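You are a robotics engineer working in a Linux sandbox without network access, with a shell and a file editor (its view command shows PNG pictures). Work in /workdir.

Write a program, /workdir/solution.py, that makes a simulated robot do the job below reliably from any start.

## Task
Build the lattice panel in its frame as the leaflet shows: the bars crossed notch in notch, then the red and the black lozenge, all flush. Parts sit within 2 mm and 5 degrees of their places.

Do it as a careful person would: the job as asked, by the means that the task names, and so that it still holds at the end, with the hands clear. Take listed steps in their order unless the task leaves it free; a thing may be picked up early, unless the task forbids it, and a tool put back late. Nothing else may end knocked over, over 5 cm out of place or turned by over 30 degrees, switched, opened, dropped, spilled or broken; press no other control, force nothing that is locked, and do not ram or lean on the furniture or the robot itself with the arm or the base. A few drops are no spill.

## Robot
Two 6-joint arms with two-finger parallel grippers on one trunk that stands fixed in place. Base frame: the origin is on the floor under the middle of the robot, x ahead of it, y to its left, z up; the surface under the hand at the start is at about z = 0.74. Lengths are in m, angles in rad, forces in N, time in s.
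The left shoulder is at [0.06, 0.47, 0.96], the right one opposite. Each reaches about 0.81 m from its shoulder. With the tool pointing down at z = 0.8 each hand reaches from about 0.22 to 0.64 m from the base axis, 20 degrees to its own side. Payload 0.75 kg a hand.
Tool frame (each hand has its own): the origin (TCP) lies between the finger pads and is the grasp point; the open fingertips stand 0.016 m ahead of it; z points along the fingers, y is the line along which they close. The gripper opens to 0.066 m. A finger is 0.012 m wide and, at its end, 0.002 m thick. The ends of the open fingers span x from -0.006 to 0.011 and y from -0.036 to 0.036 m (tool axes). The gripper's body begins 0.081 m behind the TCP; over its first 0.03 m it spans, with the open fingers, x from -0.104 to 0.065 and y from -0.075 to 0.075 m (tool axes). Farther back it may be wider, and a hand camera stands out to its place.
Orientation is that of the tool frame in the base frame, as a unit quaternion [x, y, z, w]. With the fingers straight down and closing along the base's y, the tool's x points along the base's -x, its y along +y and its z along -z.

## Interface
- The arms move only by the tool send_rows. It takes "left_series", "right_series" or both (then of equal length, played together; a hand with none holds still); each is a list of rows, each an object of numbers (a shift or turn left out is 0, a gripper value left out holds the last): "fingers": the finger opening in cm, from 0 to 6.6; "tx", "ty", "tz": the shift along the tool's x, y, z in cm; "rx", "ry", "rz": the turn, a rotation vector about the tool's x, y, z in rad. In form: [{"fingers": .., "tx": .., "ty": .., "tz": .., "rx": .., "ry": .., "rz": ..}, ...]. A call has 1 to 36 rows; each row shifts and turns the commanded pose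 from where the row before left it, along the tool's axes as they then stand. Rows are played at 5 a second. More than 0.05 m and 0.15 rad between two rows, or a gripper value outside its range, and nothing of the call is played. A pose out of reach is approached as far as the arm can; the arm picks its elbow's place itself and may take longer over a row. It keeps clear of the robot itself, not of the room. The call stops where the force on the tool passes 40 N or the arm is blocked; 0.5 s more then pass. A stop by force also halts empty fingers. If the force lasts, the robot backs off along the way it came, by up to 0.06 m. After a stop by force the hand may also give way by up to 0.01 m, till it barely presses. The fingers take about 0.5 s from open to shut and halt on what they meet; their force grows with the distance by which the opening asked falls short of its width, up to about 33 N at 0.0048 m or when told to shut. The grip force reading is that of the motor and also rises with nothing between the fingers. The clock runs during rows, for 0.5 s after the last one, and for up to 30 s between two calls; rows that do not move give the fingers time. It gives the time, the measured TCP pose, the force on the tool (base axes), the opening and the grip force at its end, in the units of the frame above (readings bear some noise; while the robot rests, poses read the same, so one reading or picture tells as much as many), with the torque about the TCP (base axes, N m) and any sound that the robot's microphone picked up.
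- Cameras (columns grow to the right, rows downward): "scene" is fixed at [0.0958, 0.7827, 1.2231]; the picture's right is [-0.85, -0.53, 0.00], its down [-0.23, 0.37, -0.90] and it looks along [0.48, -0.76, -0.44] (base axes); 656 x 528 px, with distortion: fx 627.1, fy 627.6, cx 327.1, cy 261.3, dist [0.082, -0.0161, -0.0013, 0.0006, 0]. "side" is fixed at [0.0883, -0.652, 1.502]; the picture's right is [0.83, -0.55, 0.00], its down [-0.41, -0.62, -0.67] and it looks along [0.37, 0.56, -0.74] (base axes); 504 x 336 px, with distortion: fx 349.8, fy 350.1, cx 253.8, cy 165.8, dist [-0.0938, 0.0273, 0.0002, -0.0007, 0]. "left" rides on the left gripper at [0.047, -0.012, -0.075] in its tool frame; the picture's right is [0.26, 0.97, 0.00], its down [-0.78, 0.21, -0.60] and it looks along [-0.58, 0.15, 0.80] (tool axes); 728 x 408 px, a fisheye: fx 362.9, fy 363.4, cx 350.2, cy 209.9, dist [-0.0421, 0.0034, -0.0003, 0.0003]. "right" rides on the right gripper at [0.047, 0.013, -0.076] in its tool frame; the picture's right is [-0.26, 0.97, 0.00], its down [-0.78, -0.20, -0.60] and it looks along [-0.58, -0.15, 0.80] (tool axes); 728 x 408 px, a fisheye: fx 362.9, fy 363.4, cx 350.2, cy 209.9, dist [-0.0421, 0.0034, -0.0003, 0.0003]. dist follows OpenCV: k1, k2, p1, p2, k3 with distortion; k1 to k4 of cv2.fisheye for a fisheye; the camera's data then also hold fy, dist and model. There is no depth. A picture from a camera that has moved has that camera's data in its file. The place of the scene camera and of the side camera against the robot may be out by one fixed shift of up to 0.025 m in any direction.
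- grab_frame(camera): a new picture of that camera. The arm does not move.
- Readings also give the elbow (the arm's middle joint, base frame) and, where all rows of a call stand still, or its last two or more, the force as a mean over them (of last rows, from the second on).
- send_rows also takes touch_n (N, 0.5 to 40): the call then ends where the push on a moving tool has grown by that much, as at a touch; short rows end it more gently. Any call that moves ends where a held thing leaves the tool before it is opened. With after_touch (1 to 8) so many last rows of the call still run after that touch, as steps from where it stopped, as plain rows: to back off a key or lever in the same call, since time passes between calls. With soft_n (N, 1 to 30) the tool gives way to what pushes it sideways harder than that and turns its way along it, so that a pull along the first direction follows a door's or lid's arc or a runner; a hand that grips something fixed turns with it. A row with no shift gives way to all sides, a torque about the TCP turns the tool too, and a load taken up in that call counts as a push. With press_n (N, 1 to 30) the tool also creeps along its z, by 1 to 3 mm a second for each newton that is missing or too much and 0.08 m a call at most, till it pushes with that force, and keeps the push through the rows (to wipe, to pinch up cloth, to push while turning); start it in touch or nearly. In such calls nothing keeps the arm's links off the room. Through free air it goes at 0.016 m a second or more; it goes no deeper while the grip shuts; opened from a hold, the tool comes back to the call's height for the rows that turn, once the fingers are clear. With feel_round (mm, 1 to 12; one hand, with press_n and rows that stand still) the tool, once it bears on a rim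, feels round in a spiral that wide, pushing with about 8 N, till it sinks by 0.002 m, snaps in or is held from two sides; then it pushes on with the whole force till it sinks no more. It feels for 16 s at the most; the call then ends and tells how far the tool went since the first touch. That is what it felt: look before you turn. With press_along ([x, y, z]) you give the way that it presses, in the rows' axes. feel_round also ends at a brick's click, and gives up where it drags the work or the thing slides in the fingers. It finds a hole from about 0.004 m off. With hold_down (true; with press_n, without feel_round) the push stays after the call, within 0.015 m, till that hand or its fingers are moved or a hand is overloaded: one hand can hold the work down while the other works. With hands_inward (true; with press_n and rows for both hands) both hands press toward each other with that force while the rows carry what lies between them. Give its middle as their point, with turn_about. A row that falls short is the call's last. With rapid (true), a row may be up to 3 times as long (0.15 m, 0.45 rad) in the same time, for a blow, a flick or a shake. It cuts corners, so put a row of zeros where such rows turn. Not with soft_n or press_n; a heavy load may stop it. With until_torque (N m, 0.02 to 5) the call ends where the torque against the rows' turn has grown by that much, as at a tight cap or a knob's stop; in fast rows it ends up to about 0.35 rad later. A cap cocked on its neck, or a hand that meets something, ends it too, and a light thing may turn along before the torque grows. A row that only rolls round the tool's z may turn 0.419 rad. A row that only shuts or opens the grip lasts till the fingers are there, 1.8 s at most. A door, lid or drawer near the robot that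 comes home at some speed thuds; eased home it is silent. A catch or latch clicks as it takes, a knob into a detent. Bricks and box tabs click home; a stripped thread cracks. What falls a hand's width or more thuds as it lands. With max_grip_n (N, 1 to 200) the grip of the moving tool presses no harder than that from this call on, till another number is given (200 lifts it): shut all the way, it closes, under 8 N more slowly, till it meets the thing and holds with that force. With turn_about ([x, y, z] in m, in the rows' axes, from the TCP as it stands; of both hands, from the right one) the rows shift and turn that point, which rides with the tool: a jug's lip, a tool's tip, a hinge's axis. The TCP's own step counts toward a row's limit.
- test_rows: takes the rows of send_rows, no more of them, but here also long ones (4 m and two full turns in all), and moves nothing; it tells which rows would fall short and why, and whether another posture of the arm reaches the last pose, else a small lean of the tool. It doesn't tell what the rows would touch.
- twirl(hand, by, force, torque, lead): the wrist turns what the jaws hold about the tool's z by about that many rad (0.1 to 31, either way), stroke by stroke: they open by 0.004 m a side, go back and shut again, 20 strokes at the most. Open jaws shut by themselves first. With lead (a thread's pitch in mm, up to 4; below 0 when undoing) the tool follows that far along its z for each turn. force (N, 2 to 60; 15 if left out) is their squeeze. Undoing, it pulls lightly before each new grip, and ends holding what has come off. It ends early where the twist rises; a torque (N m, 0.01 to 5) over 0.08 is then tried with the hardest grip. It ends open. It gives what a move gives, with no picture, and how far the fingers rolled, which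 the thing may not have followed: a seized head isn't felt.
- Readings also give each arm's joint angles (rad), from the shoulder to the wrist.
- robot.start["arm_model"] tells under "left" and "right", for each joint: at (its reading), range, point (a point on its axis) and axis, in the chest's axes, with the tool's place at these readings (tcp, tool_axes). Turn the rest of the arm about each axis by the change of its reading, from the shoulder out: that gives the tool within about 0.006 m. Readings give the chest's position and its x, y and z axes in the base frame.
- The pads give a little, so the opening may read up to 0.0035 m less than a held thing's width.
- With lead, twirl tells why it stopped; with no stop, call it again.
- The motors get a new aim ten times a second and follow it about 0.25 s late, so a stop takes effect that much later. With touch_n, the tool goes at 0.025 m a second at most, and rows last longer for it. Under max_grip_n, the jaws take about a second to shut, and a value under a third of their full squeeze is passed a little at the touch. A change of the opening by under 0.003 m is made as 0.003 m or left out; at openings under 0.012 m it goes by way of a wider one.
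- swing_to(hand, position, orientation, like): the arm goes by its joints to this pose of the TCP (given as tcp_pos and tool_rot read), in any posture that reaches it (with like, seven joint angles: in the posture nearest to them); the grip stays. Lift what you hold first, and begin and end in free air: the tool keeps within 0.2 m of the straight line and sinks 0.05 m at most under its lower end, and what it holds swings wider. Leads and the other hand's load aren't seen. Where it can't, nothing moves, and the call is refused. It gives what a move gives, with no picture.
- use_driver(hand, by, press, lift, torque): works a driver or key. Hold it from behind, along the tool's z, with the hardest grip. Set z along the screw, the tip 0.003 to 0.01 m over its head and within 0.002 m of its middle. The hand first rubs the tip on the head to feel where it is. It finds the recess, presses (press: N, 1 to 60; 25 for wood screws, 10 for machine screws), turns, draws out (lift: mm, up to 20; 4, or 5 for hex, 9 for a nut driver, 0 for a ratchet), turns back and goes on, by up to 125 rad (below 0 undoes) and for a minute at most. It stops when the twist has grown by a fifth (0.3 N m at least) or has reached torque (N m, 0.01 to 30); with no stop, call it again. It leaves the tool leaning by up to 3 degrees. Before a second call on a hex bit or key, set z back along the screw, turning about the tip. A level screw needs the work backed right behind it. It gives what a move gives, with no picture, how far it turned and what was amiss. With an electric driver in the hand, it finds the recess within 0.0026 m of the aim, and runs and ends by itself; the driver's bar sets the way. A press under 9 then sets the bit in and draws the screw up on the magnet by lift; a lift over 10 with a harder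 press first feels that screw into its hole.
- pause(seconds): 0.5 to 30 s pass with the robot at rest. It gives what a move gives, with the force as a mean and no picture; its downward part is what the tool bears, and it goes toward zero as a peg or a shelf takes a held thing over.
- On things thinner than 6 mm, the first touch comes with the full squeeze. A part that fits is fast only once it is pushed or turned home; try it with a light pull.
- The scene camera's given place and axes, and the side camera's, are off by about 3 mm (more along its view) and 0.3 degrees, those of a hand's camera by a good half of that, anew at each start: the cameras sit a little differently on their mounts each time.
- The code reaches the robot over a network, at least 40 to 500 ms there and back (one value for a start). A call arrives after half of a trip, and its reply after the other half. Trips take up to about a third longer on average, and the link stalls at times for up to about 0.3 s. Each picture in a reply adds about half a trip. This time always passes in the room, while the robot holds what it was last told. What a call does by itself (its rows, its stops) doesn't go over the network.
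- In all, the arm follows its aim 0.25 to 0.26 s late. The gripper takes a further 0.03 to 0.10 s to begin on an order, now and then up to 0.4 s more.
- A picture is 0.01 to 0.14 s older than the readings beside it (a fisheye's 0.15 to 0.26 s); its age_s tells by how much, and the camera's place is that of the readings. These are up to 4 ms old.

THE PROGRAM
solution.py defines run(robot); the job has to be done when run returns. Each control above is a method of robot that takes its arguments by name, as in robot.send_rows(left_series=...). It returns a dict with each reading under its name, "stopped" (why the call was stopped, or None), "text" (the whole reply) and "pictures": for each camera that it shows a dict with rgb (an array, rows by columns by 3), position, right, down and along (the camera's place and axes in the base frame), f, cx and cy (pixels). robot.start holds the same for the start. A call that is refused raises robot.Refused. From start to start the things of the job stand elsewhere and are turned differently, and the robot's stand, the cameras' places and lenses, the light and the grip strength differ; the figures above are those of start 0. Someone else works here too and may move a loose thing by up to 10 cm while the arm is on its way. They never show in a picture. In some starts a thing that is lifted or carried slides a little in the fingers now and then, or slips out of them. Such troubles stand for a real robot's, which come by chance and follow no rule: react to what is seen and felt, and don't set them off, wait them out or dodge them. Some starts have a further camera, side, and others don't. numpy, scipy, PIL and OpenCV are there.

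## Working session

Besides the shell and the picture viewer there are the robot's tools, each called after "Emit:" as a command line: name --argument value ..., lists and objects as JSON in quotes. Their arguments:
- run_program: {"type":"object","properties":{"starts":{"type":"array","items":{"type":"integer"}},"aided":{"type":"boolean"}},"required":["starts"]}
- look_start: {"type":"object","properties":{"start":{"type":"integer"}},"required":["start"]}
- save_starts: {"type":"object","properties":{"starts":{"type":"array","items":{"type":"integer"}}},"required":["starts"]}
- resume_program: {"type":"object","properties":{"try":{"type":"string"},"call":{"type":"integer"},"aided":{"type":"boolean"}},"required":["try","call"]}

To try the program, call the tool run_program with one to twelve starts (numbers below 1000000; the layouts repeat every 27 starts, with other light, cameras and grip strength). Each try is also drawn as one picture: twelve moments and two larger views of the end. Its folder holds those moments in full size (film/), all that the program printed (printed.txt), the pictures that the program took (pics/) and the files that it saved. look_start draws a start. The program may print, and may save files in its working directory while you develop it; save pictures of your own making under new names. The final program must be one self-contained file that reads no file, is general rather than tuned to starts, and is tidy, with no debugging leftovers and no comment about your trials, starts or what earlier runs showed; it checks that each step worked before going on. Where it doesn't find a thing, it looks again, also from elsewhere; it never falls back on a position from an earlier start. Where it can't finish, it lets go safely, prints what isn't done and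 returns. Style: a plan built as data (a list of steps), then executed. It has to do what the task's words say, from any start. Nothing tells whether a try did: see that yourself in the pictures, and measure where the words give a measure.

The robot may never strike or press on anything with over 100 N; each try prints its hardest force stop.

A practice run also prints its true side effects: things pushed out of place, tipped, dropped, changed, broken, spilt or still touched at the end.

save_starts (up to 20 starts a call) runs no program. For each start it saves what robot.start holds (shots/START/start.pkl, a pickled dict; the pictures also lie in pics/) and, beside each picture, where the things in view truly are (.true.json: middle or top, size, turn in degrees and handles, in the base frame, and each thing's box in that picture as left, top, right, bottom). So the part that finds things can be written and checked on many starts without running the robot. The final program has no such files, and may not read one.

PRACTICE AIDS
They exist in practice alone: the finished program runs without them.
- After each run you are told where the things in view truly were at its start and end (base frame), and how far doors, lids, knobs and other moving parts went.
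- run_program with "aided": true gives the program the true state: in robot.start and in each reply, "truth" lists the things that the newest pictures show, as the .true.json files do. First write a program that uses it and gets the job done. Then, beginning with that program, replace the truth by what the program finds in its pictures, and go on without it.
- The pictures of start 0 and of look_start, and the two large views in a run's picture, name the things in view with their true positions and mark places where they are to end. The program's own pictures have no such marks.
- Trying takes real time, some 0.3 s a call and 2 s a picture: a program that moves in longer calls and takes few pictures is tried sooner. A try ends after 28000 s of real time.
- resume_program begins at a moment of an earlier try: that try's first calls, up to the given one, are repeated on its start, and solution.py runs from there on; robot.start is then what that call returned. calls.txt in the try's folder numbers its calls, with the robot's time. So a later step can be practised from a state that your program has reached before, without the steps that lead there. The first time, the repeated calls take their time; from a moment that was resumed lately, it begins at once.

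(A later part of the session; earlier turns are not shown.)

```bash
cd /workdir && cat src/g_skills.py
```

```text
# ---------------------------------------------------------------- looking closely

FAINT, SHOWN, FAIR, PLAIN = 0.42, 0.45, 0.53, 0.68   # scores for how well a picture shows a thing in a pose

# How a held part may have moved in the fingers: mm along its length, mm down and degrees of swing.
NUDGES = [(0, 0, 0), (0, -1.2, 0), (0, 1.2, 0), (-1.2, 0, 0), (1.2, 0, 0)]
SLIPS = list(itertools.product([0], (0, 3, 6, 9), (0, 3, -3, 6, -6, 10, -10, 15, -15, 20, -20, 26, -26)))
SHIFTS = list(itertools.product((3, -3, 6, -6), (-1, 1), [0]))


def planar(place, shift, yaw):
    return spread(place, np.r_[np.ones(2) * shift, 1e-3], (1e-3, 1e-3, yaw))


def sight_frame(bench, view, held=None):
    """Updates the frame's place from a view; gives its pose as that view's arm has to take it."""
    known, slack = bench.frame, camera_spread(view, bench.frame, 0.7, 0.15)
    shape = frame_with(tuple(slot for slot in bench.filled if slot.kind == "bar"))
    in_hand = [(held.shape, held.pose)] if held else []
    best, found = 0, known
    for doubt, radii in ((planar(known, 2, 0.7), (10, 5, 3, 2)), (planar(known, 10, 4), (28, 16, 8, 3, 2))):
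        rough = fit(view, SHAPES["frame"], known, doubt + slack, bench.panel()[1:] + in_hand, radii).pose
        for shift in ((1.5, 1.5), (8, 1), (1, 8)):      # the rails alone may leave one direction open
            if best < PLAIN:
                place, score = search([view], shape, rough, planar(rough, shift, 0.3) + slack, in_hand)
                best, found = max((best, found), (score, place), key=lambda option: option[0])
    note("frame", shape="frame", pose=found, support=best, step=gap(found, known))  # dbg
    if best < FAIR:
        raise Trouble("the frame is not where it was")
    found = fit(view, shape, found, planar(found, 0.5, 0.15) + slack / 4, in_hand, (3, 2)).pose
    bench.frame = level(*found[:2, 3], PANEL, yaw_of(found))
    return found


def squared(place):
    """A held part's place in the tool's axes, as the two pads line it up."""
    axis = place[:3, 1] * np.sign(place[1, 1])
    out = pose(TIP) @ pose(rotation=turn(unit(np.cross(axis, Y)) * np.arccos(min(1.0, axis[1])))) @ pose(-TIP) @ place
    out[1, 3] = 0
    return out


def sight_held(arm, view, moves=SLIPS):
    """Measures how the part sits in the fingers, where it may have slid or swung. Tells whether it could."""
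    held = arm.held
    guess, pinch = view.tool @ squared(held.place), carry(view.tool, TIP)

    def fit_after(along, sink, pitch):
        start = nudged(pose(pinch), np.r_[(guess[:3, 0] * along - Z * sink) * MM, guess[:3, 1] * pitch * DEG]) @ pose(-pinch) @ guess
        doubt = spread(start, (1, 0.4, 1), (0.8, 1, 0.3), pinch)
        return fit(view, HELD_SHAPES[held.kind], held.at(start).pose, doubt, radii=(3, 3, 3, 2))

    found = fit_after(*NUDGES[0])
    first = found.support  # dbg
    for group, lead in ((NUDGES[1:], 0.1), (moves, 0.2)):
        if found.support < 0.78:
            other = max((fit_after(*move) for move in group), key=lambda option: option.support)
            found = other if other.support > max(0.78, found.support + lead) else found
    note("held", shape=held.kind, pose=found.pose, support=found.support, tries=[first], step=gap(inverse(guess) @ found.pose, held.at(np.eye(4)).pose), roll=held.roll, guess=guess)  # dbg
    if found.support > 0.55:
        held.pose = inverse(view.tool) @ found.pose
    return found.support > 0.55


def viewing_pose(part, grip):
    """Where the camera sees all of a part that is to be taken with this grip."""
    behind = part.size[0] / 2 - carry(grip, TIP) @ grip[:3, 0]
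    tool = part.place @ grip @ pose((behind - 15 * MM, 0, -0.045 - 0.17 * part.size[0]))
    return raised(tool, max(0.0, CARRYING_HEIGHT - carry(tool, TIP)[2]))


def sight_loose(bench, view, part):
    """Finds a loose part anew close by. Tells whether it lies as it was thought to."""
    scenery = bench.panel() + bench.others(part)
    if part.traced:
        support, found = recognise([view], [part], scenery, (2, 2, 0.5))
        least = 0.6 * FAINT
    else:
        yaws = yaw_of(part.place) + np.arange(-12, 13, 3) * DEG
        ground = Ground.around(part.place, part.size[0] / 2 + 0.04)
        rough = ground.matches([view], part.shape, part.place[2, 3] + part.size[2] / 2 - 2 * MM, yaws, 1, 12 * MM)[0][1]
        options = [recognise([view], level_guesses(part.kind, start, bench.floor_under(part)), scenery) for start in (part.place, rough)]
        support, found = max(options, key=lambda option: option[0])
        least = FAINT if found.roll == part.roll else PLAIN
    step = gap(found.place, part.place)
    note("loose", shape=part.kind, pose=found.pose, support=support, score=0, step=step, roll=(part.roll, found.roll))  # dbg
    if support < least:
        bench.loose.remove(part)
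        bench.astray.append(part)
        raise Trouble(f"a {NAMES[part.kind]} is not where it was")
    as_thought = found.roll == part.roll and norm(step[:3]) < 7 * MM and norm(step[3:]) < 7 * DEG
    part.place, part.roll = found.place, found.roll
    return as_thought


def views_round(bench, part, count):
    """Pictures of a part's place from sides that differ."""
    views, rays = [], [turn(Z * 2.4 * bench.surveys) @ unit(X - Z)]
    for _ in range(count):
        _, arm, tool, ray = min(side_views(bench, part, 0.18), key=lambda option: option[0] + 9 * ramp(rays @ option[3], 0.75, 1).sum())
        bench.travel(arm, tool, OPEN)
        views.append(arm.look())
        rays.append(ray)
    return views


def find_stray(bench, views, lost):
    """The score and the part that lies near a lost one's place: on whatever is there, or in a slot."""
    scenery = bench.panel() + bench.others()
    for view in views:
        overlook(view, scenery)
    tilt, options = (10, 2 if lost.kind == "bar" else 7), []
    for guess in bench.stray_guesses(views, lost, 0.09):
        score, part = recognise(views, [guess], scenery, (4, 2, 2), tilt)
        points = carry(part.place, np.linspace(part.outline[:4], part.outline[-4:], 60))
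        overlap = -min(distance_to(blocks_of(scenery), points).min(), points[..., 2].min() - TABLE)
        options.append((score - 0.2 * ramp(overlap, 2 * MM, 4 * MM), part))
    options += [recognise(views, [slot.moved(raised(bench.frame, lift * MM))], scenery, (1, 1, 2), (2, tilt[1]))
                for slot in SLOTS for lift in (1, 8)
                if slot.kind == lost.kind and slot not in bench.filled and norm(gap(bench.frame @ slot.place, lost.place)[:2]) < 0.04]
    score, part = max(options, key=lambda option: option[0])
    note("strays", options=[(score, p.place, p.roll) for score, p in options])  # dbg
    rolls = {Part(part.kind, part.place, part.roll + half).roll for half in (0, 2)}
    return score, recognise(views, [Part(part.kind, part.place, roll) for roll in rolls], scenery, (3, 1, 1), (4, tilt[1] / 3))[1]


def trace(bench, part):
    """Looks for a part that went astray, and notes it as loose if it shows. Tells whether it did."""
    note("trace", kind=part.kind, place=part.place)  # dbg
    score, found = find_stray(bench, views_round(bench, part.at(level(*part.place[:2, 3], PANEL, yaw_of(part.place))), 4), part)
    note("traced", shape=part.kind, pose=found.pose, support=score, roll=found.roll)  # dbg
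    if score > SHOWN:
        part.place, part.roll, part.traced = found.place, found.roll, True
        bench.loose.append(part)
    return score > SHOWN


def sight_slot(bench, slot):
    """Looks at a slot from the side. Gives how well a part shows there, and how proud its two ends stand."""
    _, arm, tool, _ = side_views(bench, slot.moved(bench.frame), 0.11)[0]
    bench.travel(arm, tool, OPEN)
    view = arm.look()
    frame = sight_frame(bench, view)
    seat = frame @ slot.place
    scenery = [(SHAPES["frame"], frame)] + [(other.shape, frame @ other.pose) for other in bench.filled if other is not slot]
    options = []
    for lift, doubt in ((0, 0.5), (3, 2), (9, 3)):
        start = raised(seat, lift * MM)
        place, score = search([view], slot.shape, slot.at(start).pose,
                              spread(start, (0.4, 0.3, doubt), (1, doubt * MM / slot.size[0] * 2 / DEG, 0.3)), scenery)
        options.append((score - 0.04 * bool(lift), place))
    score, place = max(options, key=lambda option: option[0])
    ends = carry(inverse(seat) @ place, np.outer((-0.5, 0.5), X * slot.size[0]))[:, 2]
    note("slot", shape=slot.kind, pose=place, support=[o[0] for o in options], seen=0, ends=ends, slot=SLOTS.index(slot), seat=seat, frame=frame)  # dbg
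    return score, ends


# ---------------------------------------------------------------- handling parts

NAMES = {"bar": "bar", "red": "red slat", "black": "black slat"}


def holds(arm):
    return arm.held is not None and -3.5 * MM < arm.opening - arm.held.size[1] < 2 * MM


def check_hold(arm):
    if not holds(arm):
        raise Trouble(f"the {arm.hand} hand has no proper hold of the {NAMES[arm.held.kind]}")


def close_on(arm, part):
    """Shuts the fingers on a part and notes how it sits in them."""
    held = part.at(squared(inverse(arm.tool) @ part.place))
    arm.held = held if held.place[0, 0] < 0 else held.turned()
    arm.set_fingers(0)
    check_hold(arm)


def let_go(arm, play=8 * MM):
    """Opens the fingers a little. Gives the part where it was left."""
    part, arm.held = arm.held.moved(arm.tool), None
    arm.set_fingers(part.size[1] + play)
    return part


def pick(bench, take):
    """Takes a loose part. Tells whether it did; a part that lies otherwise than thought needs a new choice."""
    arm, part = take.arm, take.part
    note("pick", hand=arm.hand, kind=part.kind, place=part.place, grip=take.grip, cost=take.cost, opening=take.opening)  # dbg
    bench.travel(arm, viewing_pose(part, take.grip), OPEN)
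    if not sight_loose(bench, arm.look(), part):
        return False
    target = part.place @ take.grip
    bench.misses.append(target)
    arm.glide(raised(target, 16 * MM), 20 * MM, take.opening)
    arm.glide(target, 6 * MM)
    note("reach", miss=gap(inverse(part.place) @ arm.tool, take.grip))  # dbg
    if norm(gap(arm.tool, target)[:3]) > 3.5 * MM:
        arm.glide(target, 3 * MM)
    depth = lambda tool: part.size[2] / 2 - carry(inverse(part.place) @ tool, finger_points(0))[:, 2].min()
    if depth(arm.tool) < 0.4 * depth(target):
        raise Trouble(f"the fingers came down on something by the {NAMES[part.kind]}")
    bench.loose.remove(part)
    close_on(arm, part)
    arm.glide(raised(arm.tool, bench.cleared(arm, arm.tool)[2, 3] - arm.tool[2, 3]), 10 * MM)
    check_hold(arm)
    bench.misses.pop()
    askew = abs(take.grip[1, 1]) < np.cos(10 * DEG)
    sight_held(arm, arm.look(), SLIPS + SHIFTS * int(askew))
    return True


def hover(bench, arm, place):
    """Brings the held part over a place and takes a picture."""
    bench.travel(arm, bench.cleared(arm, place @ inverse(arm.held.place)))
    check_hold(arm)
    return arm.look()


def set_down(bench, arm, spots, costs):
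    """Stands the held part on the best of these spots."""
    costs = costs + spot_costs(bench, arm, spots, inverse(arm.held.place)[None])[..., 0]
    if not np.isfinite(costs).any():
        raise Trouble("there is no room to put the part down")
    way, index = np.unravel_index(costs.argmin(), costs.shape)
    spot = spots[index] @ HALF_TURNS[way]
    note("set_down", hand=arm.hand, spot=spot)  # dbg
    sight_held(arm, hover(bench, arm, spot))
    at = lambda height: raised(spot, height * MM) @ inverse(arm.held.place)
    arm.glide(at(5), 14 * MM)
    arm.follow([at(height) for height in (3, 1, -1)])
    arm.push(-2 * Z, -3.5 * Z, -3.5 * Z)
    check_hold(arm)
    arm.push(-1 * Z)
    part = let_go(arm, 14 * MM)
    note("left", miss=gap(inverse(spot) @ part.place, np.eye(4)))  # dbg
    part.place = level(*part.place[:2, 3], spot[2, 3], yaw_of(part.place))
    bench.loose.append(part)
    arm.glide(raised(arm.tool, 16 * MM), 8 * MM)
    return part


def work_in(arm, seat):
    """Lowers the held part into its seat, anew where it lands on the rim, stirring where it binds. Tells whether it went in."""
    def at(height, aside=0.0):
        return seat @ pose((0, aside * MM, height * MM)) @ inverse(arm.held.place)

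    def offset():
        check_hold(arm)
        return gap(arm.tool @ arm.held.place, seat)[:3] / MM

    def sinks_to(goal, aside=0.0):
        now = offset()[2]
        arm.follow([at(height, aside) for height in np.linspace(now, goal, 2 + int(abs(now - goal) / 2.5))[1:]])
        note("height", at=gap(inverse(seat) @ arm.tool @ arm.held.place, np.eye(4)))  # dbg
        return offset()[2]

    for aside in (0, 0, 1, -1):
        arm.glide(at(25, aside), 8 * MM)
        if norm(gap(arm.tool, at(25, aside))[:2]) > 1.5 * MM:
            arm.glide(at(23.5, aside), 3 * MM)
        note("height", at=gap(inverse(seat) @ arm.tool @ arm.held.place, np.eye(4)))  # dbg
        if sinks_to(13, aside) < 17:
            break
    else:
        return False
    for goal in (5, -2):
        sinks_to(goal)
        for down, sideways in ((2.5, 1.5), (4, 2.2)):
            if offset()[2] > goal + 3.2:
                arm.stir(down, sideways, -offset())
                note("stirred", at=gap(inverse(seat) @ arm.tool @ arm.held.place, np.eye(4)))  # dbg
        if offset()[2] > 8.5:
            return False
    return offset()[2] < 5 or arm.held.kind != "bar"


def insert(bench, arm, slot):
    """Fits the held part into its slot. Tells whether it did; if not, the part is still in the hand."""
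    for offset in (0, 1.2 * MM, -1.2 * MM):
        costs = held_seat_costs(bench, arm, slot)
        if not np.isfinite(costs.min()):
            return False
        way = costs.argmin()
        seat = slot.place @ HALF_TURNS[way] @ pose(offset * X)
        note("insert", hand=arm.hand, slot=SLOTS.index(slot), cost=costs.min(), held=arm.held.place)  # dbg
        view = hover(bench, arm, bench.frame @ seat)
        if not sight_held(arm, view) and slot.kind == "bar":
            return False
        frame = sight_frame(bench, view, arm.held.moved(view.tool))
        if not np.isfinite(held_seat_costs(bench, arm, slot)[way]):
            return False
        went_in = work_in(arm, frame @ seat)
        arm.push(-1 * Z)
        if went_in:
            bench.astray.append(let_go(arm))
            arm.glide(raised(arm.tool, 22 * MM), 8 * MM)
            return True
        arm.glide(raised(arm.tool, 24 * MM), 6 * MM)
    return False


def press_on(bench, part, offset):
    """Works a part down under the shut fingertips."""
    options = [(*touching_pose(bench, arm, part, offset), arm) for arm in bench.arms.values()]
    cost, tool, arm = min(options, key=lambda option: option[0])
    if np.isfinite(cost):
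        bench.travel(arm, bench.cleared(arm, tool), 0)
        arm.glide(raised(tool, 3 * MM), 8 * MM)
        arm.follow([raised(tool, -depth * MM) for depth in (0, 2, 3)])
        arm.stir(4, 1.5, part.place[:3, 1])
        for _ in range(2):
            arm.push(-4 * Z, -7 * Z, -7 * Z)
        note("pressed", height=(arm.tool - tool)[2, 3] / MM)  # dbg
        arm.push(-1 * Z)
        arm.glide(raised(arm.tool, 15 * MM), 8 * MM)


def see_home(bench, slot):
    """Makes sure that the slot's part sits flush, pressing it down where it stands proud."""
    for presses_left in (2, 1, 0):
        score, ends = sight_slot(bench, slot)
        if score > 0.25 and ends.max() < (1.5 if presses_left else 2.5) * MM:
            bench.filled.append(slot)
            bench.astray.pop()
            return
        if presses_left:
            side = np.sign(ends[1] - ends[0])
            press_on(bench, slot.moved(raised(bench.frame, max(0.0, ends @ (0.5 - 0.33 * side, 0.5 + 0.33 * side)))), 0.33 * side * slot.size[0])
    raise Trouble(f"the {NAMES[slot.kind]} does not sit flush")


def hand_over(bench, giver):
    """Passes a part that lay flat to the other hand, which takes it by its faces. Gives that arm."""
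    side = SIDE[giver.hand]
    taker = bench.arms["right" if side > 0 else "left"]
    upright = spin(X, side * np.pi / 2)
    place = level(0.36, 0, 0.86, 0) @ spin(X, -side * 45 * DEG)
    bench.travel(giver, place @ inverse(giver.held.place))
    check_hold(giver)
    sight_held(giver, giver.look())
    held = giver.held.moved(giver.tool)
    part = Part(held.kind, held.place @ upright, roll_after_handover(giver, held.roll))
    grip = grip_pose((29 if part.kind == "bar" else 14) * MM, 0, -10 * DEG)
    bench.travel(taker, part.place @ grip @ pose((10 * MM, 0, -50 * MM)), 30 * MM, alone=False)
    found, score = search([taker.look()], part.shape, part.pose, spread(part.place, 1.5, 1.5))
    note("offered", shape=part.kind, pose=found, support=score, step=gap(found, part.pose))  # dbg
    if score > FAINT:
        part.pose = found
    taker.glide(part.place @ grip @ pose(-14 * MM * Z), 14 * MM)
    taker.glide(part.place @ grip, 5 * MM)
    note("reach", miss=gap(inverse(part.place) @ taker.tool, grip))  # dbg
    close_on(taker, part)
    let_go(giver, 16 * MM)
    giver.glide(giver.tool @ pose(-50 * MM * Z), 12 * MM)
    check_hold(taker)
    sight_held(taker, taker.look())
    return taker


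def push_clear(bench, part):
    """Pushes a flat part with the shut fingers to where it can be gripped."""
    arm, tool, _ = best_push(bench, part)
    bench.travel(arm, viewing_pose(part, inverse(part.place) @ tool), OPEN)
    sight_loose(bench, arm.look(), part)
    arm, tool, shift = best_push(bench, part)
    note("slide", shift=shift/MM, place=part.place)  # dbg
    bench.travel(arm, bench.cleared(arm, tool), 0)
    arm.glide(tool, 6 * MM, free=False)
    arm.glide(pose(shift) @ raised(tool, arm.tool[2, 3] - tool[2, 3] + 0.8 * MM), 5 * MM, free=False)
    arm.glide(raised(pose(-3 * MM * unit(shift)) @ arm.tool, 25 * MM), 6 * MM)
    bench.loose.remove(part)
    part.place = pose(shift - unit(shift) * RUN_UP) @ part.place
    if not trace(bench, part):
        raise Trouble(f"a {NAMES[part.kind]} is not where it was pushed")


def drag_frame(bench, shift):
    """Shifts the frame over the table by one of its rails."""
    cost, arm, grip = rail_grip(bench, shift)
    if not np.isfinite(cost):
        raise Trouble("no rail of the frame can be gripped")
    note("drag", hand=arm.hand, shift=shift, grip=grip, frame=bench.frame)  # dbg
    bench.travel(arm, raised(bench.frame @ grip, 60 * MM), OPEN)
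    target = sight_frame(bench, arm.look()) @ grip
    arm.glide(raised(target, 18 * MM), 20 * MM, RAIL_OPENING)
    arm.glide(target, 6 * MM)
    arm.set_fingers(0)
    if not 14 * MM < arm.opening < 23 * MM:
        raise Trouble("the hand missed the frame's rail")
    start = arm.tool
    goal = pose(shift) @ start
    arm.glide(goal, 8 * MM, free=False)
    lag = gap(goal, arm.tool)[:3].clip(-8 * MM, 8 * MM) * (1, 1, 0)
    arm.follow([pose(lag * 0.5) @ goal, pose(lag * 0.8) @ goal])
    arm.glide(arm.tool)
    moved = arm.tool @ inverse(start) @ bench.frame
    bench.frame = level(*moved[:2, 3], PANEL, yaw_of(moved))
    note("dragged", lag=lag, miss=gap(arm.tool, goal))  # dbg
    arm.set_fingers(RAIL_OPENING)
    arm.glide(raised(arm.tool, 18 * MM), 8 * MM)
    bench.travel(arm, bench.cleared(arm, hand_pose(bench.frame[:3, 3] + (-0.1, 0.03 * SIDE[arm.hand], 0.16))), OPEN)
    sight_frame(bench, arm.look())
```

```bash
cd /workdir && cat src/z_main.py src/e_bench.py
```

```text
# ---------------------------------------------------------------- the steps

def look_over(bench):
    """Photographs the table, calibrates both arms on the frame and takes stock."""
    views = []
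    for hand in ("right", "left"):
        bench.arms[hand].jump(resting_pose(hand))
    for arm in bench.arms.values():
        own = bench.take_views(arm, TABLE_VIEWS)
        arm.model.cast = colour_cast(own)
        views += [view.calibrate(arm.model) for view in own]
        views += bench.take_views(arm, FRAME_VIEWS, find_frame(views)[1][:2, 3])
    models, bench.frame, sightings = calibrate(views, {hand: arm.model for hand, arm in bench.arms.items()})
    for hand, arm in bench.arms.items():
        if sum(view.hand == hand for view, *_ in sightings) < 2:
            raise Trouble(f"the {hand} camera does not make out the frame")
    for hand, arm in bench.arms.items():
        arm.model = models[hand]
    note("cal", models={h: vars(models[h]) for h in HANDS}, frame=bench.frame, n=len(sightings))  # dbg
    bench.home = bench.frame
    bench.take_stock(views)


def look_again(bench):
    """Finds the frame and the loose parts anew, from other places than the last time."""
    bench.surveys += 1
    origin = 0.035 * turn(Z * 2.4 * bench.surveys)[:2, 0]
    views = [view for arm in bench.arms.values() for view in bench.take_views(arm, TABLE_VIEWS, origin)]
    rough = find_frame(views)[1]
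    rough = level(*rough[:3, 3], yaw_of(bench.frame) + wrap(yaw_of(rough) - yaw_of(bench.frame), np.pi / 2))
    moved = gap(rough, bench.frame)
    if norm(moved[:2]) > 6 * MM or abs(moved[5]) > 3 * DEG:
        bench.frame = rough
    if norm(moved[:2]) > 20 * MM:
        bench.home = nudged(bench.home, moved)
    for arm in bench.arms.values():
        views += bench.take_views(arm, FRAME_VIEWS[1:3], bench.frame[:2, 3])
        sight_frame(bench, views[-2], arm.held and arm.held.moved(views[-2].tool))
    bench.astray = [lost for lost in bench.astray if bench.lacking(lost.kind) > 0 and not trace(bench, lost)]
    bench.take_stock(views)
    bench.astray = [lost for lost in bench.astray if bench.lacking(lost.kind) > 0]


def get_hold(bench, choose):
    """Gets a part into a hand by the way that choose() names; gives that arm."""
    for _ in range(6):
        take = choose()
        if take is None or not np.isfinite(take.cost):
            raise Trouble("no such part is in sight and within reach")
        if take.grip is None:
            push_clear(bench, take.part)
        elif pick(bench, take):
            return take.arm
    raise Trouble("the part cannot be taken")


def move_frame(bench, shift):
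    """Stands aside what is in the way, then shifts the frame."""
    for part in in_the_way(bench, shift):
        arm = get_hold(bench, lambda: best_take(bench, part))
        spots, costs = free_spots(bench, arm.held, [swept_block(bench, shift)])
        set_down(bench, arm, spots, costs + 3 * norm(spots[:, :2, 3] - bench.frame[:2, 3] - shift[:2]))
    drag_frame(bench, shift)


def bring_within_reach(bench, slots):
    shift = best_shift(bench, slots)
    if shift.any():
        move_frame(bench, shift)


def fill(bench, slot):
    """Fetches a part for the slot and fits it, standing it down for a new grip or the other hand where that helps."""
    for part in [part for part in bench.loose if part.lies_like(slot.moved(bench.frame))]:     # it fell into its place
        bench.loose.remove(part)
        bench.astray.append(part)
        see_home(bench, slot)
    if slot not in bench.filled and not np.isfinite([seat_costs(bench, arm, slot, grips(slot)[0]).min() for arm in bench.arms.values()]).any():
        bring_within_reach(bench, [slot] + [other for other in SLOTS if other is not slot and other not in bench.filled])
    for _ in range(5):
        if slot in bench.filled:
            return
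        relay = Relay(bench, slot)
        parts = [part for part in bench.loose if part.kind == slot.kind and (part.flat or part.roll == slot.roll)]
        parts = [part for part in parts if part.traced or bench.floor_under(part) == PANEL] or parts
        arm = get_hold(bench, lambda: min((best_take(bench, part, relay.finish) for part in parts),
                                          key=lambda take: take.cost, default=None))
        if arm.held.flat:
            if not np.isfinite(passing_costs(arm, arm.held, inverse(arm.held.place)[None], slot)[0]):
                set_down(bench, arm, *laying_spots(bench, arm.held.moved(arm.tool), slot))
                continue
            arm = hand_over(bench, arm)
        grip = inverse(arm.held.place)[None]
        by_spot = (relay.onward + spot_costs(bench, arm, relay.spots, grip)[..., 0]).min(initial=np.inf)
        if held_seat_costs(bench, arm, slot).min() < by_spot + 1 and insert(bench, arm, slot):
            see_home(bench, slot)
        else:
            relay = Relay(bench, slot)
            set_down(bench, arm, relay.spots, relay.onward + 1.5 * norm(relay.spots[:, :2, 3] - arm.tool[:2, 3]))
    if slot not in bench.filled:
        raise Trouble("the part does not go in")


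def put_frame_back(bench):
    shift = 0 * X if bench.home is None else gap(bench.home, bench.frame)[:3] * (1, 1, 0)
    if norm(shift) > 25 * MM:
        shares = [share for share in np.arange(0.9, 0.1, -0.1) if can_shift(bench, share * shift)]
        if shares:
            move_frame(bench, shift * shares[0])


def withdraw(bench):
    for arm in bench.arms.values():
        bench.travel(arm, resting_pose(arm.hand), OPEN, alone=False)


def lift_hands(bench):
    """Opens a hand that has no proper hold, and lifts both clear."""
    for arm in bench.arms.values():
        if not holds(arm):
            bench.astray += [arm.held.moved(arm.tool)] if arm.held else []
            arm.held = None
            arm.set_fingers(min(OPEN, max(arm.opening + 8 * MM, RELEASE)))
    for arm in bench.arms.values():
        if arm.tool[2, 3] < 0.85:
            arm.glide(raised(arm.tool, 45 * MM))
        arm.jump(bench.cleared(arm, raised(arm.tool, 10 * MM)))


def empty_hands(bench):
    for arm in bench.arms.values():
        if holds(arm):
            spots, costs = free_spots(bench, arm.held)
            set_down(bench, arm, spots, costs + 3 * norm(spots[:, :2, 3] - arm.tool[:2, 3]))


@dataclass
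class Step:
    text: str
    action: object
    arguments: tuple = ()


def slot_name(slot):
    name = ("lower bar", "", "upper bar")[slot.roll] if slot.kind == "bar" else NAMES[slot.kind]
    return f"{name} {[other for other in SLOTS if (other.kind, other.roll) == (slot.kind, slot.roll)].index(slot) + 1}"


PLAN = [Step("look over the table", look_over),
        Step("bring the frame within reach", bring_within_reach, (SLOTS,)),
        *[Step(f"fit {slot_name(slot)}", fill, (slot,)) for slot in SLOTS],
        Step("put the frame back", put_frame_back),
        Step("take the hands away", withdraw)]
LETTING_GO = [Step("lift the hands", lift_hands), Step("put down what they hold", empty_hands)]
GIVING_UP = [*LETTING_GO, PLAN[-2], *LETTING_GO, PLAN[-1]]


def attempt(robot, bench, step, tries=7):
    """Does a step. After any trouble it looks again, puts down what it holds and has another go."""
    for count in range(tries):
        try:
            if count:
                lift_hands(bench)
            if count and bench.home is not None:
                look_again(bench)
                empty_hands(bench)
            note("step", text=step.text)  # dbg
            step.action(bench, *step.arguments)
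            return True
        except (Trouble, robot.Refused) as trouble:
            print(f"{step.text}: {trouble}")
            note("trouble", text=str(trouble))  # dbg
    return False


def run(robot):
    bench = Bench({hand: Arm(robot, hand) for hand in HANDS})
    for index, step in enumerate(PLAN):
        if not attempt(robot, bench, step):
            print("Not done: " + ", ".join(left.text for left in PLAN[index:-1]))
            for last in GIVING_UP:
                attempt(robot, bench, last, 1)
            return
    print("The panel is built.")


# ---------------------------------------------------------------- the bench as the robot knows it

SIDE = {"left": 1, "right": -1}
TABLE_VIEWS = [(0.28, 0.40, 1.06, 0, -5), (0.43, 0.42, 1.06, 0, 0), (0.56, 0.40, 1.04, 0, 15),
               (0.50, 0.14, 1.05, 0, 10), (0.40, 0.10, 1.06, 0, 0), (0.27, 0.12, 1.06, 0, -5)]
FRAME_VIEWS = [(-0.14, 0.02, 0.94, 45, 0), (-0.10, 0.03, 0.97, 0, 15), (-0.10, 0.10, 0.93, -45, 0), (-0.05, 0.16, 0.97, -90, 0)]
LEAST_MATCH = {"bar": 0.66, "red": 0.5, "black": 0.5}
CARRYING_HEIGHT = PANEL + 28 * MM
SWING = 0.18    # how far a held part may swing down in the fingers without harm, in rad

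BODY = np.array([(x, y, z) for x in (-104, -20, 65) for y in (-75, 0, 75) for z in (-81, -111)]
                + list(itertools.product((-135, 75), (-80, 0, 80), (-135, -200)))) * MM
TRUNK_FRONT, TRUNK_TOP = 0.168, 0.93
FRAME_SLAB, FRAME_FLOOR = (Shape("frame", (264, 264, 24), [slab], [slab], 20)
                           for slab in (box(-132, 132, -132, 132, -24, top) for top in (0, -20)))


def finger_points(opening):
    """Points on both fingers in the tool's axes: across their outer faces and along their inner edges."""
    front, back = np.array([(8.3, 0.2), (-1.5, -0.36)])
    sections = [(front + (back - front) * t, (1.8, 0.435)) for t in (0, 0.25, 0.5, 0.75, 1)] + [(front, (0, 0.1)), (back, (0, 0.1))]
    points = np.array([(x[0] + x[1] * d, y[0] + y[1] * d, 15.5 - d) for x, y in sections for d in (0, 3, 6, 9, 12, 16, 20, 26, 34)])
    points = points * MM + Y * opening / 2
    return np.concatenate([points, points * (1, -1, 1)])


def clear_of_trunk(points):
    """How far each point lies ahead of the trunk or over it."""
    return np.maximum(points[..., 0] - TRUNK_FRONT, points[..., 2] - TRUNK_TOP)


def resting_pose(hand):
    return hand_pose((0.25, 0.42 * SIDE[hand], 1.06))


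class Bench:
    def __init__(self, arms):
        self.arms = arms
        self.frame = self.home = None
        self.surveys = 0
        self.filled, self.loose = [], []
        self.astray = []    # parts that are not where they were, with their last known places
        self.misses = []    # tool poses in which a grip failed
        self.table = np.zeros((0, 8, 4))
        self.fixtures, self.leaflet = np.zeros((0, 8, 4)), np.zeros((0, 3, 4))

    def panel(self):
        """The frame and the parts in it, as (shape, pose) pairs."""
        return [(SHAPES["frame"], self.frame)] + [(slot.shape, self.frame @ slot.pose) for slot in self.filled]

    def others(self, part=None):
        return [(other.shape, other.pose) for other in self.loose if other is not part]

    def obstacles(self, part=None):
        return np.concatenate([blocks_of(self.panel() + self.others(part)), self.fixtures])

    def room(self, points, part=None):
        """How far points just over the table are from its edge and from all that is on it."""
        blocks = np.concatenate([blocks_of([(FRAME_SLAB, self.frame)] + self.others(part)), self.fixtures])
        return np.min([distance_to(blocks, points), distance_to(self.leaflet, points), -distance_to(self.table, points)], 0)

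    def lacking(self, kind):
        """How many parts of a kind are neither in the frame, nor in a hand, nor known to lie about."""
        known = self.filled + self.loose + [arm.held for arm in self.arms.values() if arm.held]
        return sum(slot.kind == kind for slot in SLOTS) - sum(part.kind == kind for part in known)

    def floor_under(self, part):
        """What an upright part stands on in this place: the frame, a slot of the rack or the board, or the table."""
        foot = part.place[:3, 3] * (1, 1, 0) + (TABLE + 1 * MM) * Z
        if distance_to(blocks_of([(FRAME_SLAB, self.frame)]), foot) < 0:
            return PANEL
        return SLOT_FLOOR if distance_to(self.fixtures, foot) < -4 * MM else TABLE

    # ------------------------------------------------------------ getting about

    def cleared(self, arm, tool):
        """The pose, lifted and drawn back until the hand and its load pass over the work, by the leaflet and the trunk."""
        points = carry(tool, np.concatenate([BODY, finger_points(OPEN)]))
        if arm.held:
            load = carry(arm.held.place, arm.held.outline)
            points = np.concatenate([points, carry(tool, load) - SWING * norm(load - TIP)[:, None] * Z])
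        lift = max(0.0, CARRYING_HEIGHT - points[:, 2].min())
        body = carry(tool, BODY) + Z * lift
        back = (body[body[:, 2] < TRUNK_TOP + 8 * MM, 0] - TRUNK_FRONT - 4 * MM).min(initial=0.0)
        for planes in self.leaflet:
            depth = planes[:, 3] + 12 * MM - (points + Z * lift) @ planes[:, :3].T
            back += max(0.0, (depth / -planes[:, 0]).min(1).max())
        return within_reach(arm.hand, pose((-back, 0, lift)) @ tool)

    def travel(self, arm, target, fingers=None, alone=True):
        """Takes the hand up, across and down to the target, with the other arm out of the way."""
        for other in self.arms.values():
            if alone and other is not arm and norm(gap(other.tool, resting_pose(other.hand))[:3]) > 0.04:
                self.travel(other, resting_pose(other.hand), alone=False)
        start, target = arm.tool, within_reach(arm.hand, target)
        up, over = self.cleared(arm, start), self.cleared(arm, target)
        legs = [arm.route(a, b) if norm(gap(a, b)) > 3 * MM else [] for a, b in ((start, up), (up, over), (over, target))]
        path = legs[0] + [self.cleared(arm, m) for m in legs[1]] + legs[2]
        arm.follow(path[:-1] + [target], None if arm.held else fingers, True)
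        if norm(gap(arm.tool, target)[:3]) > 0.025:
            raise Trouble(f"the {arm.hand} arm did not get through")

    def take_views(self, arm, spots, origin=(0, 0)):
        views, side = [], SIDE[arm.hand]
        for x, y, z, yaw, lean in spots:
            target = hand_pose((origin[0] + x, origin[1] + y * side, z), yaw * side * DEG, lean * DEG)
            self.travel(arm, self.cleared(arm, target), OPEN)
            views.append(arm.look())
        return views

    # ------------------------------------------------------------ finding things

    def take_stock(self, views):
        """Finds the loose parts, the table's edges and whatever else stands on it."""
        ground = Ground(0.16, 0.96, -0.72, 0.76)
        bare = ground.bare(views)
        self.table = upright_block(areas(ground, bare > SHOWS_TABLE)[0], TABLE + 1)[None]
        self.loose = [part for part in self.loose if part.traced]
        on_table = [(FRAME_SLAB, self.frame)] + self.others()
        for kind in ("bar", "red", "black"):
            for rough in self.candidates(views, kind):
                near = showing(views, Part(kind, rough), 4)
                if near:
                    mounted = stands_on_fixture(ground, bare, rough, SHAPES[kind].size[0])
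                    floor = PANEL if self.floor_under(Part(kind, rough)) == PANEL else SLOT_FLOOR if mounted else TABLE
                    part = recognise(near, level_guesses(kind, rough, floor))[1]
                    self.loose.append(part)
                    on_table += [] if mounted else [(part.shape, part.pose)]
        self.fixtures, self.leaflet = find_fixtures(ground, bare, self.table, blocks_of(on_table))
        note("stock", loose=[vars(p).copy() for p in self.loose], fixtures=self.fixtures, leaflet=self.leaflet, table=self.table, frame=self.frame)  # dbg

    def candidates(self, views, kind):
        """The likeliest places of the parts of a kind that are lacking; last come those where one was looked for in vain."""
        known = [part.place for part in self.loose + [slot.moved(self.frame) for slot in self.filled] if part.kind == kind]
        apart = lambda place, others: all(norm(gap(place, other)[:2]) > 15 * MM for other in others)
        height, step = (TABLE + 24 * MM, 2) if kind == "bar" else (TABLE + 12 * MM, 6)
        found = Ground(0.2, 0.87, -0.7, 0.7).matches(views, SHAPES[kind], height, np.arange(0, 180, step) * DEG, 14)
        found = [place for score, place in found if score > LEAST_MATCH[kind] and place[0, 3] < 0.825
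                 and distance_to(self.table, place[:3, 3]) < 0 and apart(place, known)]
        return sorted(found, key=lambda place: not apart(place, [part.place for part in self.astray]))[:self.lacking(kind)]

    def stray_guesses(self, views, lost, radius, count=5):
        """The ways of lying within the radius that best explain what the views show besides the known things."""
        ground = Ground.around(lost.place, 1.5 * radius + lost.size[0] / 2)
        blocks = blocks_of(self.panel() + self.others() + [(FRAME_FLOOR, self.frame)])
        yaw_step, along_step = (1.5 * DEG, 9 * MM) if lost.kind == "bar" else (5 * DEG, 4.5 * MM)
        offsets = np.array(list(itertools.product(np.arange(-radius, radius, along_step), np.arange(-radius, radius, 2.5 * MM))))
        offsets, guesses = offsets[norm(offsets) < radius], []
        for part in (Part(lost.kind, lost.place, roll) for roll in (0, 1)):
            heights, options = relief(ground, blocks, part.size[1] / 4), []
            with_fixtures = np.maximum(heights, relief(ground, self.fixtures, 0))
            for yaw in np.arange(0, np.pi, yaw_step):
                middles = lost.place[:2, 3] + offsets @ turn(-Z * yaw)[:2, :2]
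                low, high = (resting_places(ground, under, part, middles, yaw) for under in (heights, with_fixtures))
                places = np.concatenate([low, high[high[:, 2, 3] > low[:, 2, 3] + 2 * MM]])
                poses = places @ part.at(np.eye(4)).pose
                scores = sum(rough_scores(view, part.shape, poses) for view in views)
                options += [(scores[k], places[k]) for k in np.argsort(-scores)[:3]]
            places = []
            for _, place in sorted(options, key=lambda option: -option[0]):
                if all(norm(gap(place, other) * (1, 1, 1, 0, 0, part.size[0] / 2)) > 6 * MM for other in places):
                    places.append(place)
            guesses += [part.at(place) for place in places[:count]]
        return guesses
```

Emit:
run_program --starts '[103,95,97,99,100,101,102,114,119,121,123,108]' --aided true

```text
start 103: the program ran to its end; ended at 1053 s after 582 calls; force stops 0; side effects: none; picture: runs/027_start103/film.png
truly, at the start (base frame, m): lattice frame middle [0.468, 0.164, 0.752], turned -90.0 degrees; notched lattice bar middle [0.562, 0.527, 0.756], turned -3.0 degrees; notched lattice bar middle [0.56, 0.493, 0.756], turned -3.0 degrees; notched lattice bar middle [0.558, 0.459, 0.756], turned -3.0 degrees; notched lattice bar middle [0.556, 0.425, 0.756], turned -3.0 degrees; notched lattice bar middle [0.554, 0.391, 0.756], turned -3.0 degrees; notched lattice bar middle [0.552, 0.357, 0.756], turned -3.0 degrees; red lacquered slat middle [0.62, -0.069, 0.749], turned -115.0 degrees; red lacquered slat middle [0.37, -0.329, 0.749], turned 20.0 degrees; red lacquered slat middle [0.294, 0.043, 0.749], turned 65.0 degrees; red lacquered slat middle [0.316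, -0.14, 0.749], turned -16.0 degrees; black lacquered slat middle [0.421, 0.0, 0.749], turned 169.0 degrees; black lacquered slat middle [0.318, -0.287, 0.749], turned 2.0 degrees; black lacquered slat middle [0.629, -0.322, 0.749], turned 56.0 degrees; black lacquered slat middle [0.443, -0.274, 0.743], turned 179.0 degrees; black lacquered slat middle [0.639, -0.183, 0.749], turned 111.0 degrees
truly, at the end (base frame, m): 
The panel is built.
real 1894 cpu 88 calls 582

start 95: the program ran to its end; ended at 890 s after 483 calls; force stops 0; side effects: none; picture: runs/027_start95/film.png
truly, at the start (base frame, m): lattice frame middle [0.498, -0.007, 0.752], turned -94.0 degrees; notched lattice bar middle [0.491, 0.379, 0.756], turned 9.0 degrees; notched lattice bar middle [0.496, 0.346, 0.756], turned 9.0 degrees; notched lattice bar middle [0.502, 0.312, 0.756], turned 9.0 degrees; notched lattice bar middle [0.507, 0.278, 0.756], turned 9.0 degrees; notched lattice bar middle [0.512, 0.245, 0.756], turned 9.0 degrees; notched lattice bar middle [0.518, 0.211, 0.756], turned 9.0 degrees; red lacquered slat middle [0.408, -0.249, 0.755], turned 0.0 degrees; red lacquered slat middle [0.417, -0.171, 0.749], turned -179.0 degrees; red lacquered slat middle [0.674, -0.191, 0.749], turned -159.0 degrees; red lacquered slat middle [0.355, -0.467, 0.749], turned -55.0 degrees; black lacquered slat middle [0.52, -0.482, 0.749], turned -109.0 degrees; black lacquered slat middle [0.292, -0.373, 0.749], turned -53.0 degrees; black lacquered slat middle [0.592, -0.198, 0.743], turned -113.0 degrees; black lacquered slat middle [0.422, -0.47, 0.749], turned -44.0 degrees; black lacquered slat middle [0.66, -0.277, 0.749], turned 46.0 degrees
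truly, at the end (base frame, m): 
The panel is built.
real 1634 cpu 70 calls 483

start 97: the program ran to its end; ended at 1100 s after 532 calls; force stops 1, the hardest at 40 N; side effects: lattice slat2 is still touched; picture: runs/027_start97/film.png
truly, at the start (base frame, m): 
truly, at the end (base frame, m): lattice frame middle [0.476, 0.0, 0.752], turned -83.0 degrees; notched lattice bar middle [0.483, -0.057, 0.754], turned 7.0 degrees; notched lattice bar middle [0.476, 0.0, 0.754], turned 7.0 degrees; notched lattice bar middle [0.469, 0.058, 0.754], turned 7.0 degrees; notched lattice bar middle [0.418, -0.007, 0.754], turned -83.0 degrees; notched lattice bar middle [0.476, 0.0, 0.754], turned -83.0 degrees; notched lattice bar middle [0.534, 0.008, 0.754], turned -83.0 degrees; red lacquered slat middle [0.501, 0.032, 0.753], turned 142.0 degrees; red lacquered slat middle [0.508, -0.025, 0.753], turned 53.0 degrees; red lacquered slat middle [0.257, -0.421, 1.037], turned 0.0 degrees; red lacquered slat middle [0.45, -0.033, 0.753], turned -38.0 degrees; black lacquered slat middle [0.623, -0.327, 0.749], turned 62.0 degrees; black lacquered slat middle [0.313, -0.176, 0.749], turned -14.0 degrees; black lacquered slat middle [0.302, -0.266, 0.749], turned 40.0 degrees; black lacquered slat middle [0.536, -0.179, 0.749], turned 169.0 degrees; black lacquered slat middle [0.444, -0.434, 0.749], turned -179.0 degrees
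fit red slat 4: the right arm was stopped: stopped in row 1 (right hand): the force on the tool passed its limit at 40 N (the readings are from after the stop); the commanded pose is now the measured one
fit red slat 4: there is no room to put the part down
fit red slat 4: there is no room to put the part down
fit red slat 4: there is no room to put the part down
fit red slat 4: there is no room to put the part down
fit red slat 4: there is no room to put the part down
fit red slat 4: there is no room to put the part down
Not done: fit red slat 4, fit black slat 1, fit black slat 2, fit black slat 3, fit black slat 4, fit black slat 5, fit black slat 6, fit black slat 7, fit black slat 8, put the frame back
put down what they hold: there is no room to put the part down
put down what they hold: there is no room to put the part down
real 1974 cpu 105 calls 532

start 99: the program ran to its end; ended at 874 s after 490 calls; force stops 0; side effects: none; picture: runs/027_start99/film.png
truly, at the start (base frame, m): 
truly, at the end (base frame, m): lattice frame middle [0.497, 0.064, 0.752], turned -3.0 degrees; notched lattice bar middle [0.494, 0.007, 0.754], turned -3.0 degrees; notched lattice bar middle [0.5, 0.123, 0.754], turned -3.0 degrees; notched lattice bar middle [0.497, 0.065, 0.754], turned -3.0 degrees; notched lattice bar middle [0.439, 0.067, 0.754], turned -93.0 degrees; notched lattice bar middle [0.497, 0.064, 0.754], turned -93.0 degrees; notched lattice bar middle [0.555, 0.061, 0.754], turned -93.0 degrees; red lacquered slat middle [0.466, 0.037, 0.753], turned 132.0 degrees; red lacquered slat middle [0.528, 0.092, 0.753], turned 132.0 degrees; red lacquered slat middle [0.524, 0.034, 0.753], turned 42.0 degrees; red lacquered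 slat middle [0.47, 0.095, 0.753], turned -138.0 degrees; black lacquered slat middle [0.473, 0.153, 0.753], turned 42.0 degrees; black lacquered slat middle [0.408, 0.04, 0.753], turned -48.0 degrees; black lacquered slat middle [0.531, 0.15, 0.753], turned 132.0 degrees; black lacquered slat middle [0.463, -0.021, 0.753], turned -48.0 degrees; black lacquered slat middle [0.586, 0.089, 0.753], turned -48.0 degrees
The panel is built.
real 1600 cpu 62 calls 490

start 100: the program ran to its end; ended at 999 s after 522 calls; force stops 0; side effects: none; picture: runs/027_start100/film.png
truly, at the start (base frame, m): lattice frame middle [0.497, 0.047, 0.752], turned 5.0 degrees; notched lattice bar middle [0.495, 0.42, 0.756], turned 1.0 degrees; notched lattice bar middle [0.495, 0.386, 0.756], turned 1.0 degrees; notched lattice bar middle [0.496, 0.352, 0.756], turned 1.0 degrees; notched lattice bar middle [0.533, 0.522, 0.75], turned -154.0 degrees; notched lattice bar middle [0.497, 0.284, 0.756], turned 1.0 degrees; notched lattice bar middle [0.498, 0.25, 0.756], turned 1.0 degrees; red lacquered slat middle [0.341, -0.218, 0.749], turned 58.0 degrees; red lacquered slat middle [0.697, -0.19, 0.749], turned 13.0 degrees; red lacquered slat middle [0.562, -0.233, 0.755], turned 0.0 degrees; red lacquered slat middle [0.472, -0.441, 0.749], turned 122.0 degrees; black lacquered slat middle [0.486, -0.12, 0.743], turned 179.0 degrees; black lacquered slat middle [0.355, -0.288, 0.749], turned -151.0 degrees; black lacquered slat middle [0.741, -0.348, 0.749], turned 146.0 degrees; black lacquered slat middle [0.36, -0.376, 0.749], turned -111.0 degrees; black lacquered slat middle [0.562, -0.165, 0.755], turned 0.0 degrees
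truly, at the end (base frame, m): 
The panel is built.
real 1766 cpu 68 calls 522

start 101: the program ran to its end; ended at 1090 s after 525 calls; force stops 0; side effects: none; picture: runs/027_start101/film.png
truly, at the start (base frame, m): lattice frame middle [0.472, 0.095, 0.752], turned -91.0 degrees; notched lattice bar middle [0.509, 0.489, 0.756], turned -20.0 degrees; notched lattice bar middle [0.498, 0.457, 0.756], turned -20.0 degrees; notched lattice bar middle [0.486, 0.425, 0.756], turned -20.0 degrees; notched lattice bar middle [0.475, 0.393, 0.756], turned -20.0 degrees; notched lattice bar middle [0.463, 0.361, 0.756], turned -20.0 degrees; notched lattice bar middle [0.451, 0.329, 0.756], turned -20.0 degrees; red lacquered slat middle [0.408, -0.149, 0.755], turned 0.0 degrees; red lacquered slat middle [0.491, -0.07, 0.743], turned 170.0 degrees; red lacquered slat middle [0.667, -0.199, 0.749], turned -104.0 degrees; red lacquered slat middle [0.286, -0.297, 0.749], turned -67.0 degrees; black lacquered slat middle [0.307, -0.177, 0.749], turned -109.0 degrees; black lacquered slat middle [0.528, -0.352, 0.749], turned -27.0 degrees; black lacquered slat middle [0.308, -0.017, 0.749], turned -76.0 degrees; black lacquered slat middle [0.625, -0.09, 0.749], turned 66.0 degrees; black lacquered slat middle [0.512, -0.115, 0.755], turned 0.0 degrees
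truly, at the end (base frame, m): 
The panel is built.
real 1877 cpu 69 calls 525

start 102: the program ran to its end; ended at 1075 s after 578 calls; force stops 0; side effects: none; picture: runs/027_start102/film.png
truly, at the start (base frame, m): lattice frame middle [0.503, -0.001, 0.752], turned -97.0 degrees; notched lattice bar middle [0.515, 0.402, 0.756], turned 16.0 degrees; notched lattice bar middle [0.525, 0.369, 0.756], turned 16.0 degrees; notched lattice bar middle [0.534, 0.337, 0.756], turned 16.0 degrees; notched lattice bar middle [0.544, 0.304, 0.756], turned 16.0 degrees; notched lattice bar middle [0.553, 0.271, 0.756], turned 16.0 degrees; notched lattice bar middle [0.563, 0.239, 0.756], turned 16.0 degrees; red lacquered slat middle [0.407, -0.181, 0.749], turned 178.0 degrees; red lacquered slat middle [0.667, -0.429, 0.749], turned 142.0 degrees; red lacquered slat middle [0.545, -0.485, 0.749], turned 23.0 degrees; red lacquered slat middle [0.618, -0.363, 0.749], turned 151.0 degrees; black lacquered slat middle [0.49, -0.171, 0.743], turned -171.0 degrees; black lacquered slat middle [0.653, -0.247, 0.749], turned 75.0 degrees; black lacquered slat middle [0.327, -0.315, 0.749], turned -113.0 degrees; black lacquered slat middle [0.32, -0.389, 0.749], turned -160.0 degrees; black lacquered slat middle [0.322, -0.145, 0.749], turned -102.0 degrees
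truly, at the end (base frame, m): lattice frame middle [0.487, -0.001, 0.752], turned -100.0 degrees; notched lattice bar middle [0.497, 0.056, 0.754], turned -10.0 degrees; notched lattice bar middle [0.488, -0.001, 0.754], turned -10.0 degrees; notched lattice bar middle [0.478, -0.058, 0.754], turned -10.0 degrees; notched lattice bar middle [0.545, -0.011, 0.754], turned -100.0 degrees; notched lattice bar middle [0.487, -0.001, 0.754], turned -100.0 degrees; notched lattice bar middle [0.43, 0.008, 0.754], turned -100.0 degrees; red lacquered slat middle [0.464, 0.033, 0.753], turned -145.0 degrees; red lacquered slat middle [0.454, -0.025, 0.753], turned -54.0 degrees; red lacquered slat middle [0.521, 0.023, 0.753], turned -55.0 degrees; red lacquered slat middle [0.511, -0.034, 0.753], turned -145.0 degrees; black lacquered slat middle [0.407, 0.042, 0.753], turned -145.0 degrees; black lacquered slat middle [0.473, 0.089, 0.753], turned 36.0 degrees; black lacquered slat middle [0.397, -0.015, 0.753], turned 125.0 degrees; black lacquered slat middle [0.502, -0.092, 0.753], turned -145.0 degrees; black lacquered slat middle [0.53, 0.08, 0.753], turned -54.0 degrees
fit black slat 8: a black slat is not where it was
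The panel is built.
real 1921 cpu 87 calls 578

start 114: the program ran to its end; ended at 900 s after 441 calls; force stops 0; side effects: none; picture: runs/027_start114/film.png
truly, at the start (base frame, m): 
truly, at the end (base frame, m): 
The panel is built.
real 1606 cpu 61 calls 441

start 119: the program ran to its end; ended at 845 s after 469 calls; force stops 0; side effects: none; picture: runs/027_start119/film.png
truly, at the start (base frame, m): 
truly, at the end (base frame, m): 
The panel is built.
real 1583 cpu 61 calls 469

start 121: the program ran to its end; ended at 779 s after 437 calls; force stops 0; side effects: none; picture: runs/027_start121/film.png
truly, at the start (base frame, m): 
truly, at the end (base frame, m): lattice frame middle [0.409, 0.007, 0.752], turned 94.0 degrees; notched lattice bar middle [0.409, 0.007, 0.754], turned 4.0 degrees; notched lattice bar middle [0.404, 0.066, 0.754], turned 4.0 degrees; notched lattice bar middle [0.413, -0.05, 0.754], turned -176.0 degrees; notched lattice bar middle [0.409, 0.008, 0.754], turned -86.0 degrees; notched lattice bar middle [0.351, 0.003, 0.754], turned -86.0 degrees; notched lattice bar middle [0.467, 0.012, 0.754], turned -86.0 degrees; red lacquered slat middle [0.382, -0.023, 0.753], turned -41.0 degrees; red lacquered slat middle [0.378, 0.035, 0.753], turned 49.0 degrees; red lacquered slat middle [0.436, 0.039, 0.753], turned 139.0 degrees; red lacquered slat middle [0.44, -0.019, 0.753], turned 49.0 degrees; black lacquered slat middle [0.323, -0.028, 0.753], turned 139.0 degrees; black lacquered slat middle [0.386, -0.081, 0.753], turned -41.0 degrees; black lacquered slat middle [0.493, 0.043, 0.753], turned 139.0 degrees; black lacquered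 slat middle [0.445, -0.077, 0.753], turned 49.0 degrees; black lacquered slat middle [0.431, 0.097, 0.753], turned -41.0 degrees
The panel is built.
real 1546 cpu 59 calls 437

start 123: the program ran to its end; ended at 947 s after 453 calls; force stops 0; side effects: none; picture: runs/027_start123/film.png
truly, at the start (base frame, m): 
truly, at the end (base frame, m): 
The panel is built.
real 1692 cpu 65 calls 453

start 108: the program ran to its end; ended at 826 s after 459 calls; force stops 0; side effects: none; picture: runs/027_start108/film.png
truly, at the start (base frame, m): lattice frame middle [0.483, 0.0, 0.752], turned -88.0 degrees; notched lattice bar middle [0.458, 0.359, 0.756], turned -4.0 degrees; notched lattice bar middle [0.456, 0.325, 0.756], turned -4.0 degrees; notched lattice bar middle [0.454, 0.291, 0.756], turned -4.0 degrees; notched lattice bar middle [0.451, 0.257, 0.756], turned -4.0 degrees; notched lattice bar middle [0.565, 0.425, 0.75], turned 179.0 degrees; notched lattice bar middle [0.447, 0.189, 0.756], turned -4.0 degrees; red lacquered slat middle [0.361, -0.271, 0.749], turned -69.0 degrees; red lacquered slat middle [0.673, -0.252, 0.749], turned -112.0 degrees; red lacquered slat middle [0.562, -0.283, 0.755], turned 0.0 degrees; red lacquered slat middle [0.562, -0.385, 0.755], turned 0.0 degrees; black lacquered slat middle [0.368, -0.424, 0.749], turned -74.0 degrees; black lacquered slat middle [0.458, -0.283, 0.755], turned 0.0 degrees; black lacquered slat middle [0.376, -0.194, 0.749], turned 34.0 degrees; black lacquered slat middle [0.443, -0.435, 0.749], turned 145.0 degrees; black lacquered slat middle [0.624, -0.163, 0.749], turned 180.0 degrees
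truly, at the end (base frame, m): 
The panel is built.
real 1584 cpu 61 calls 459
```

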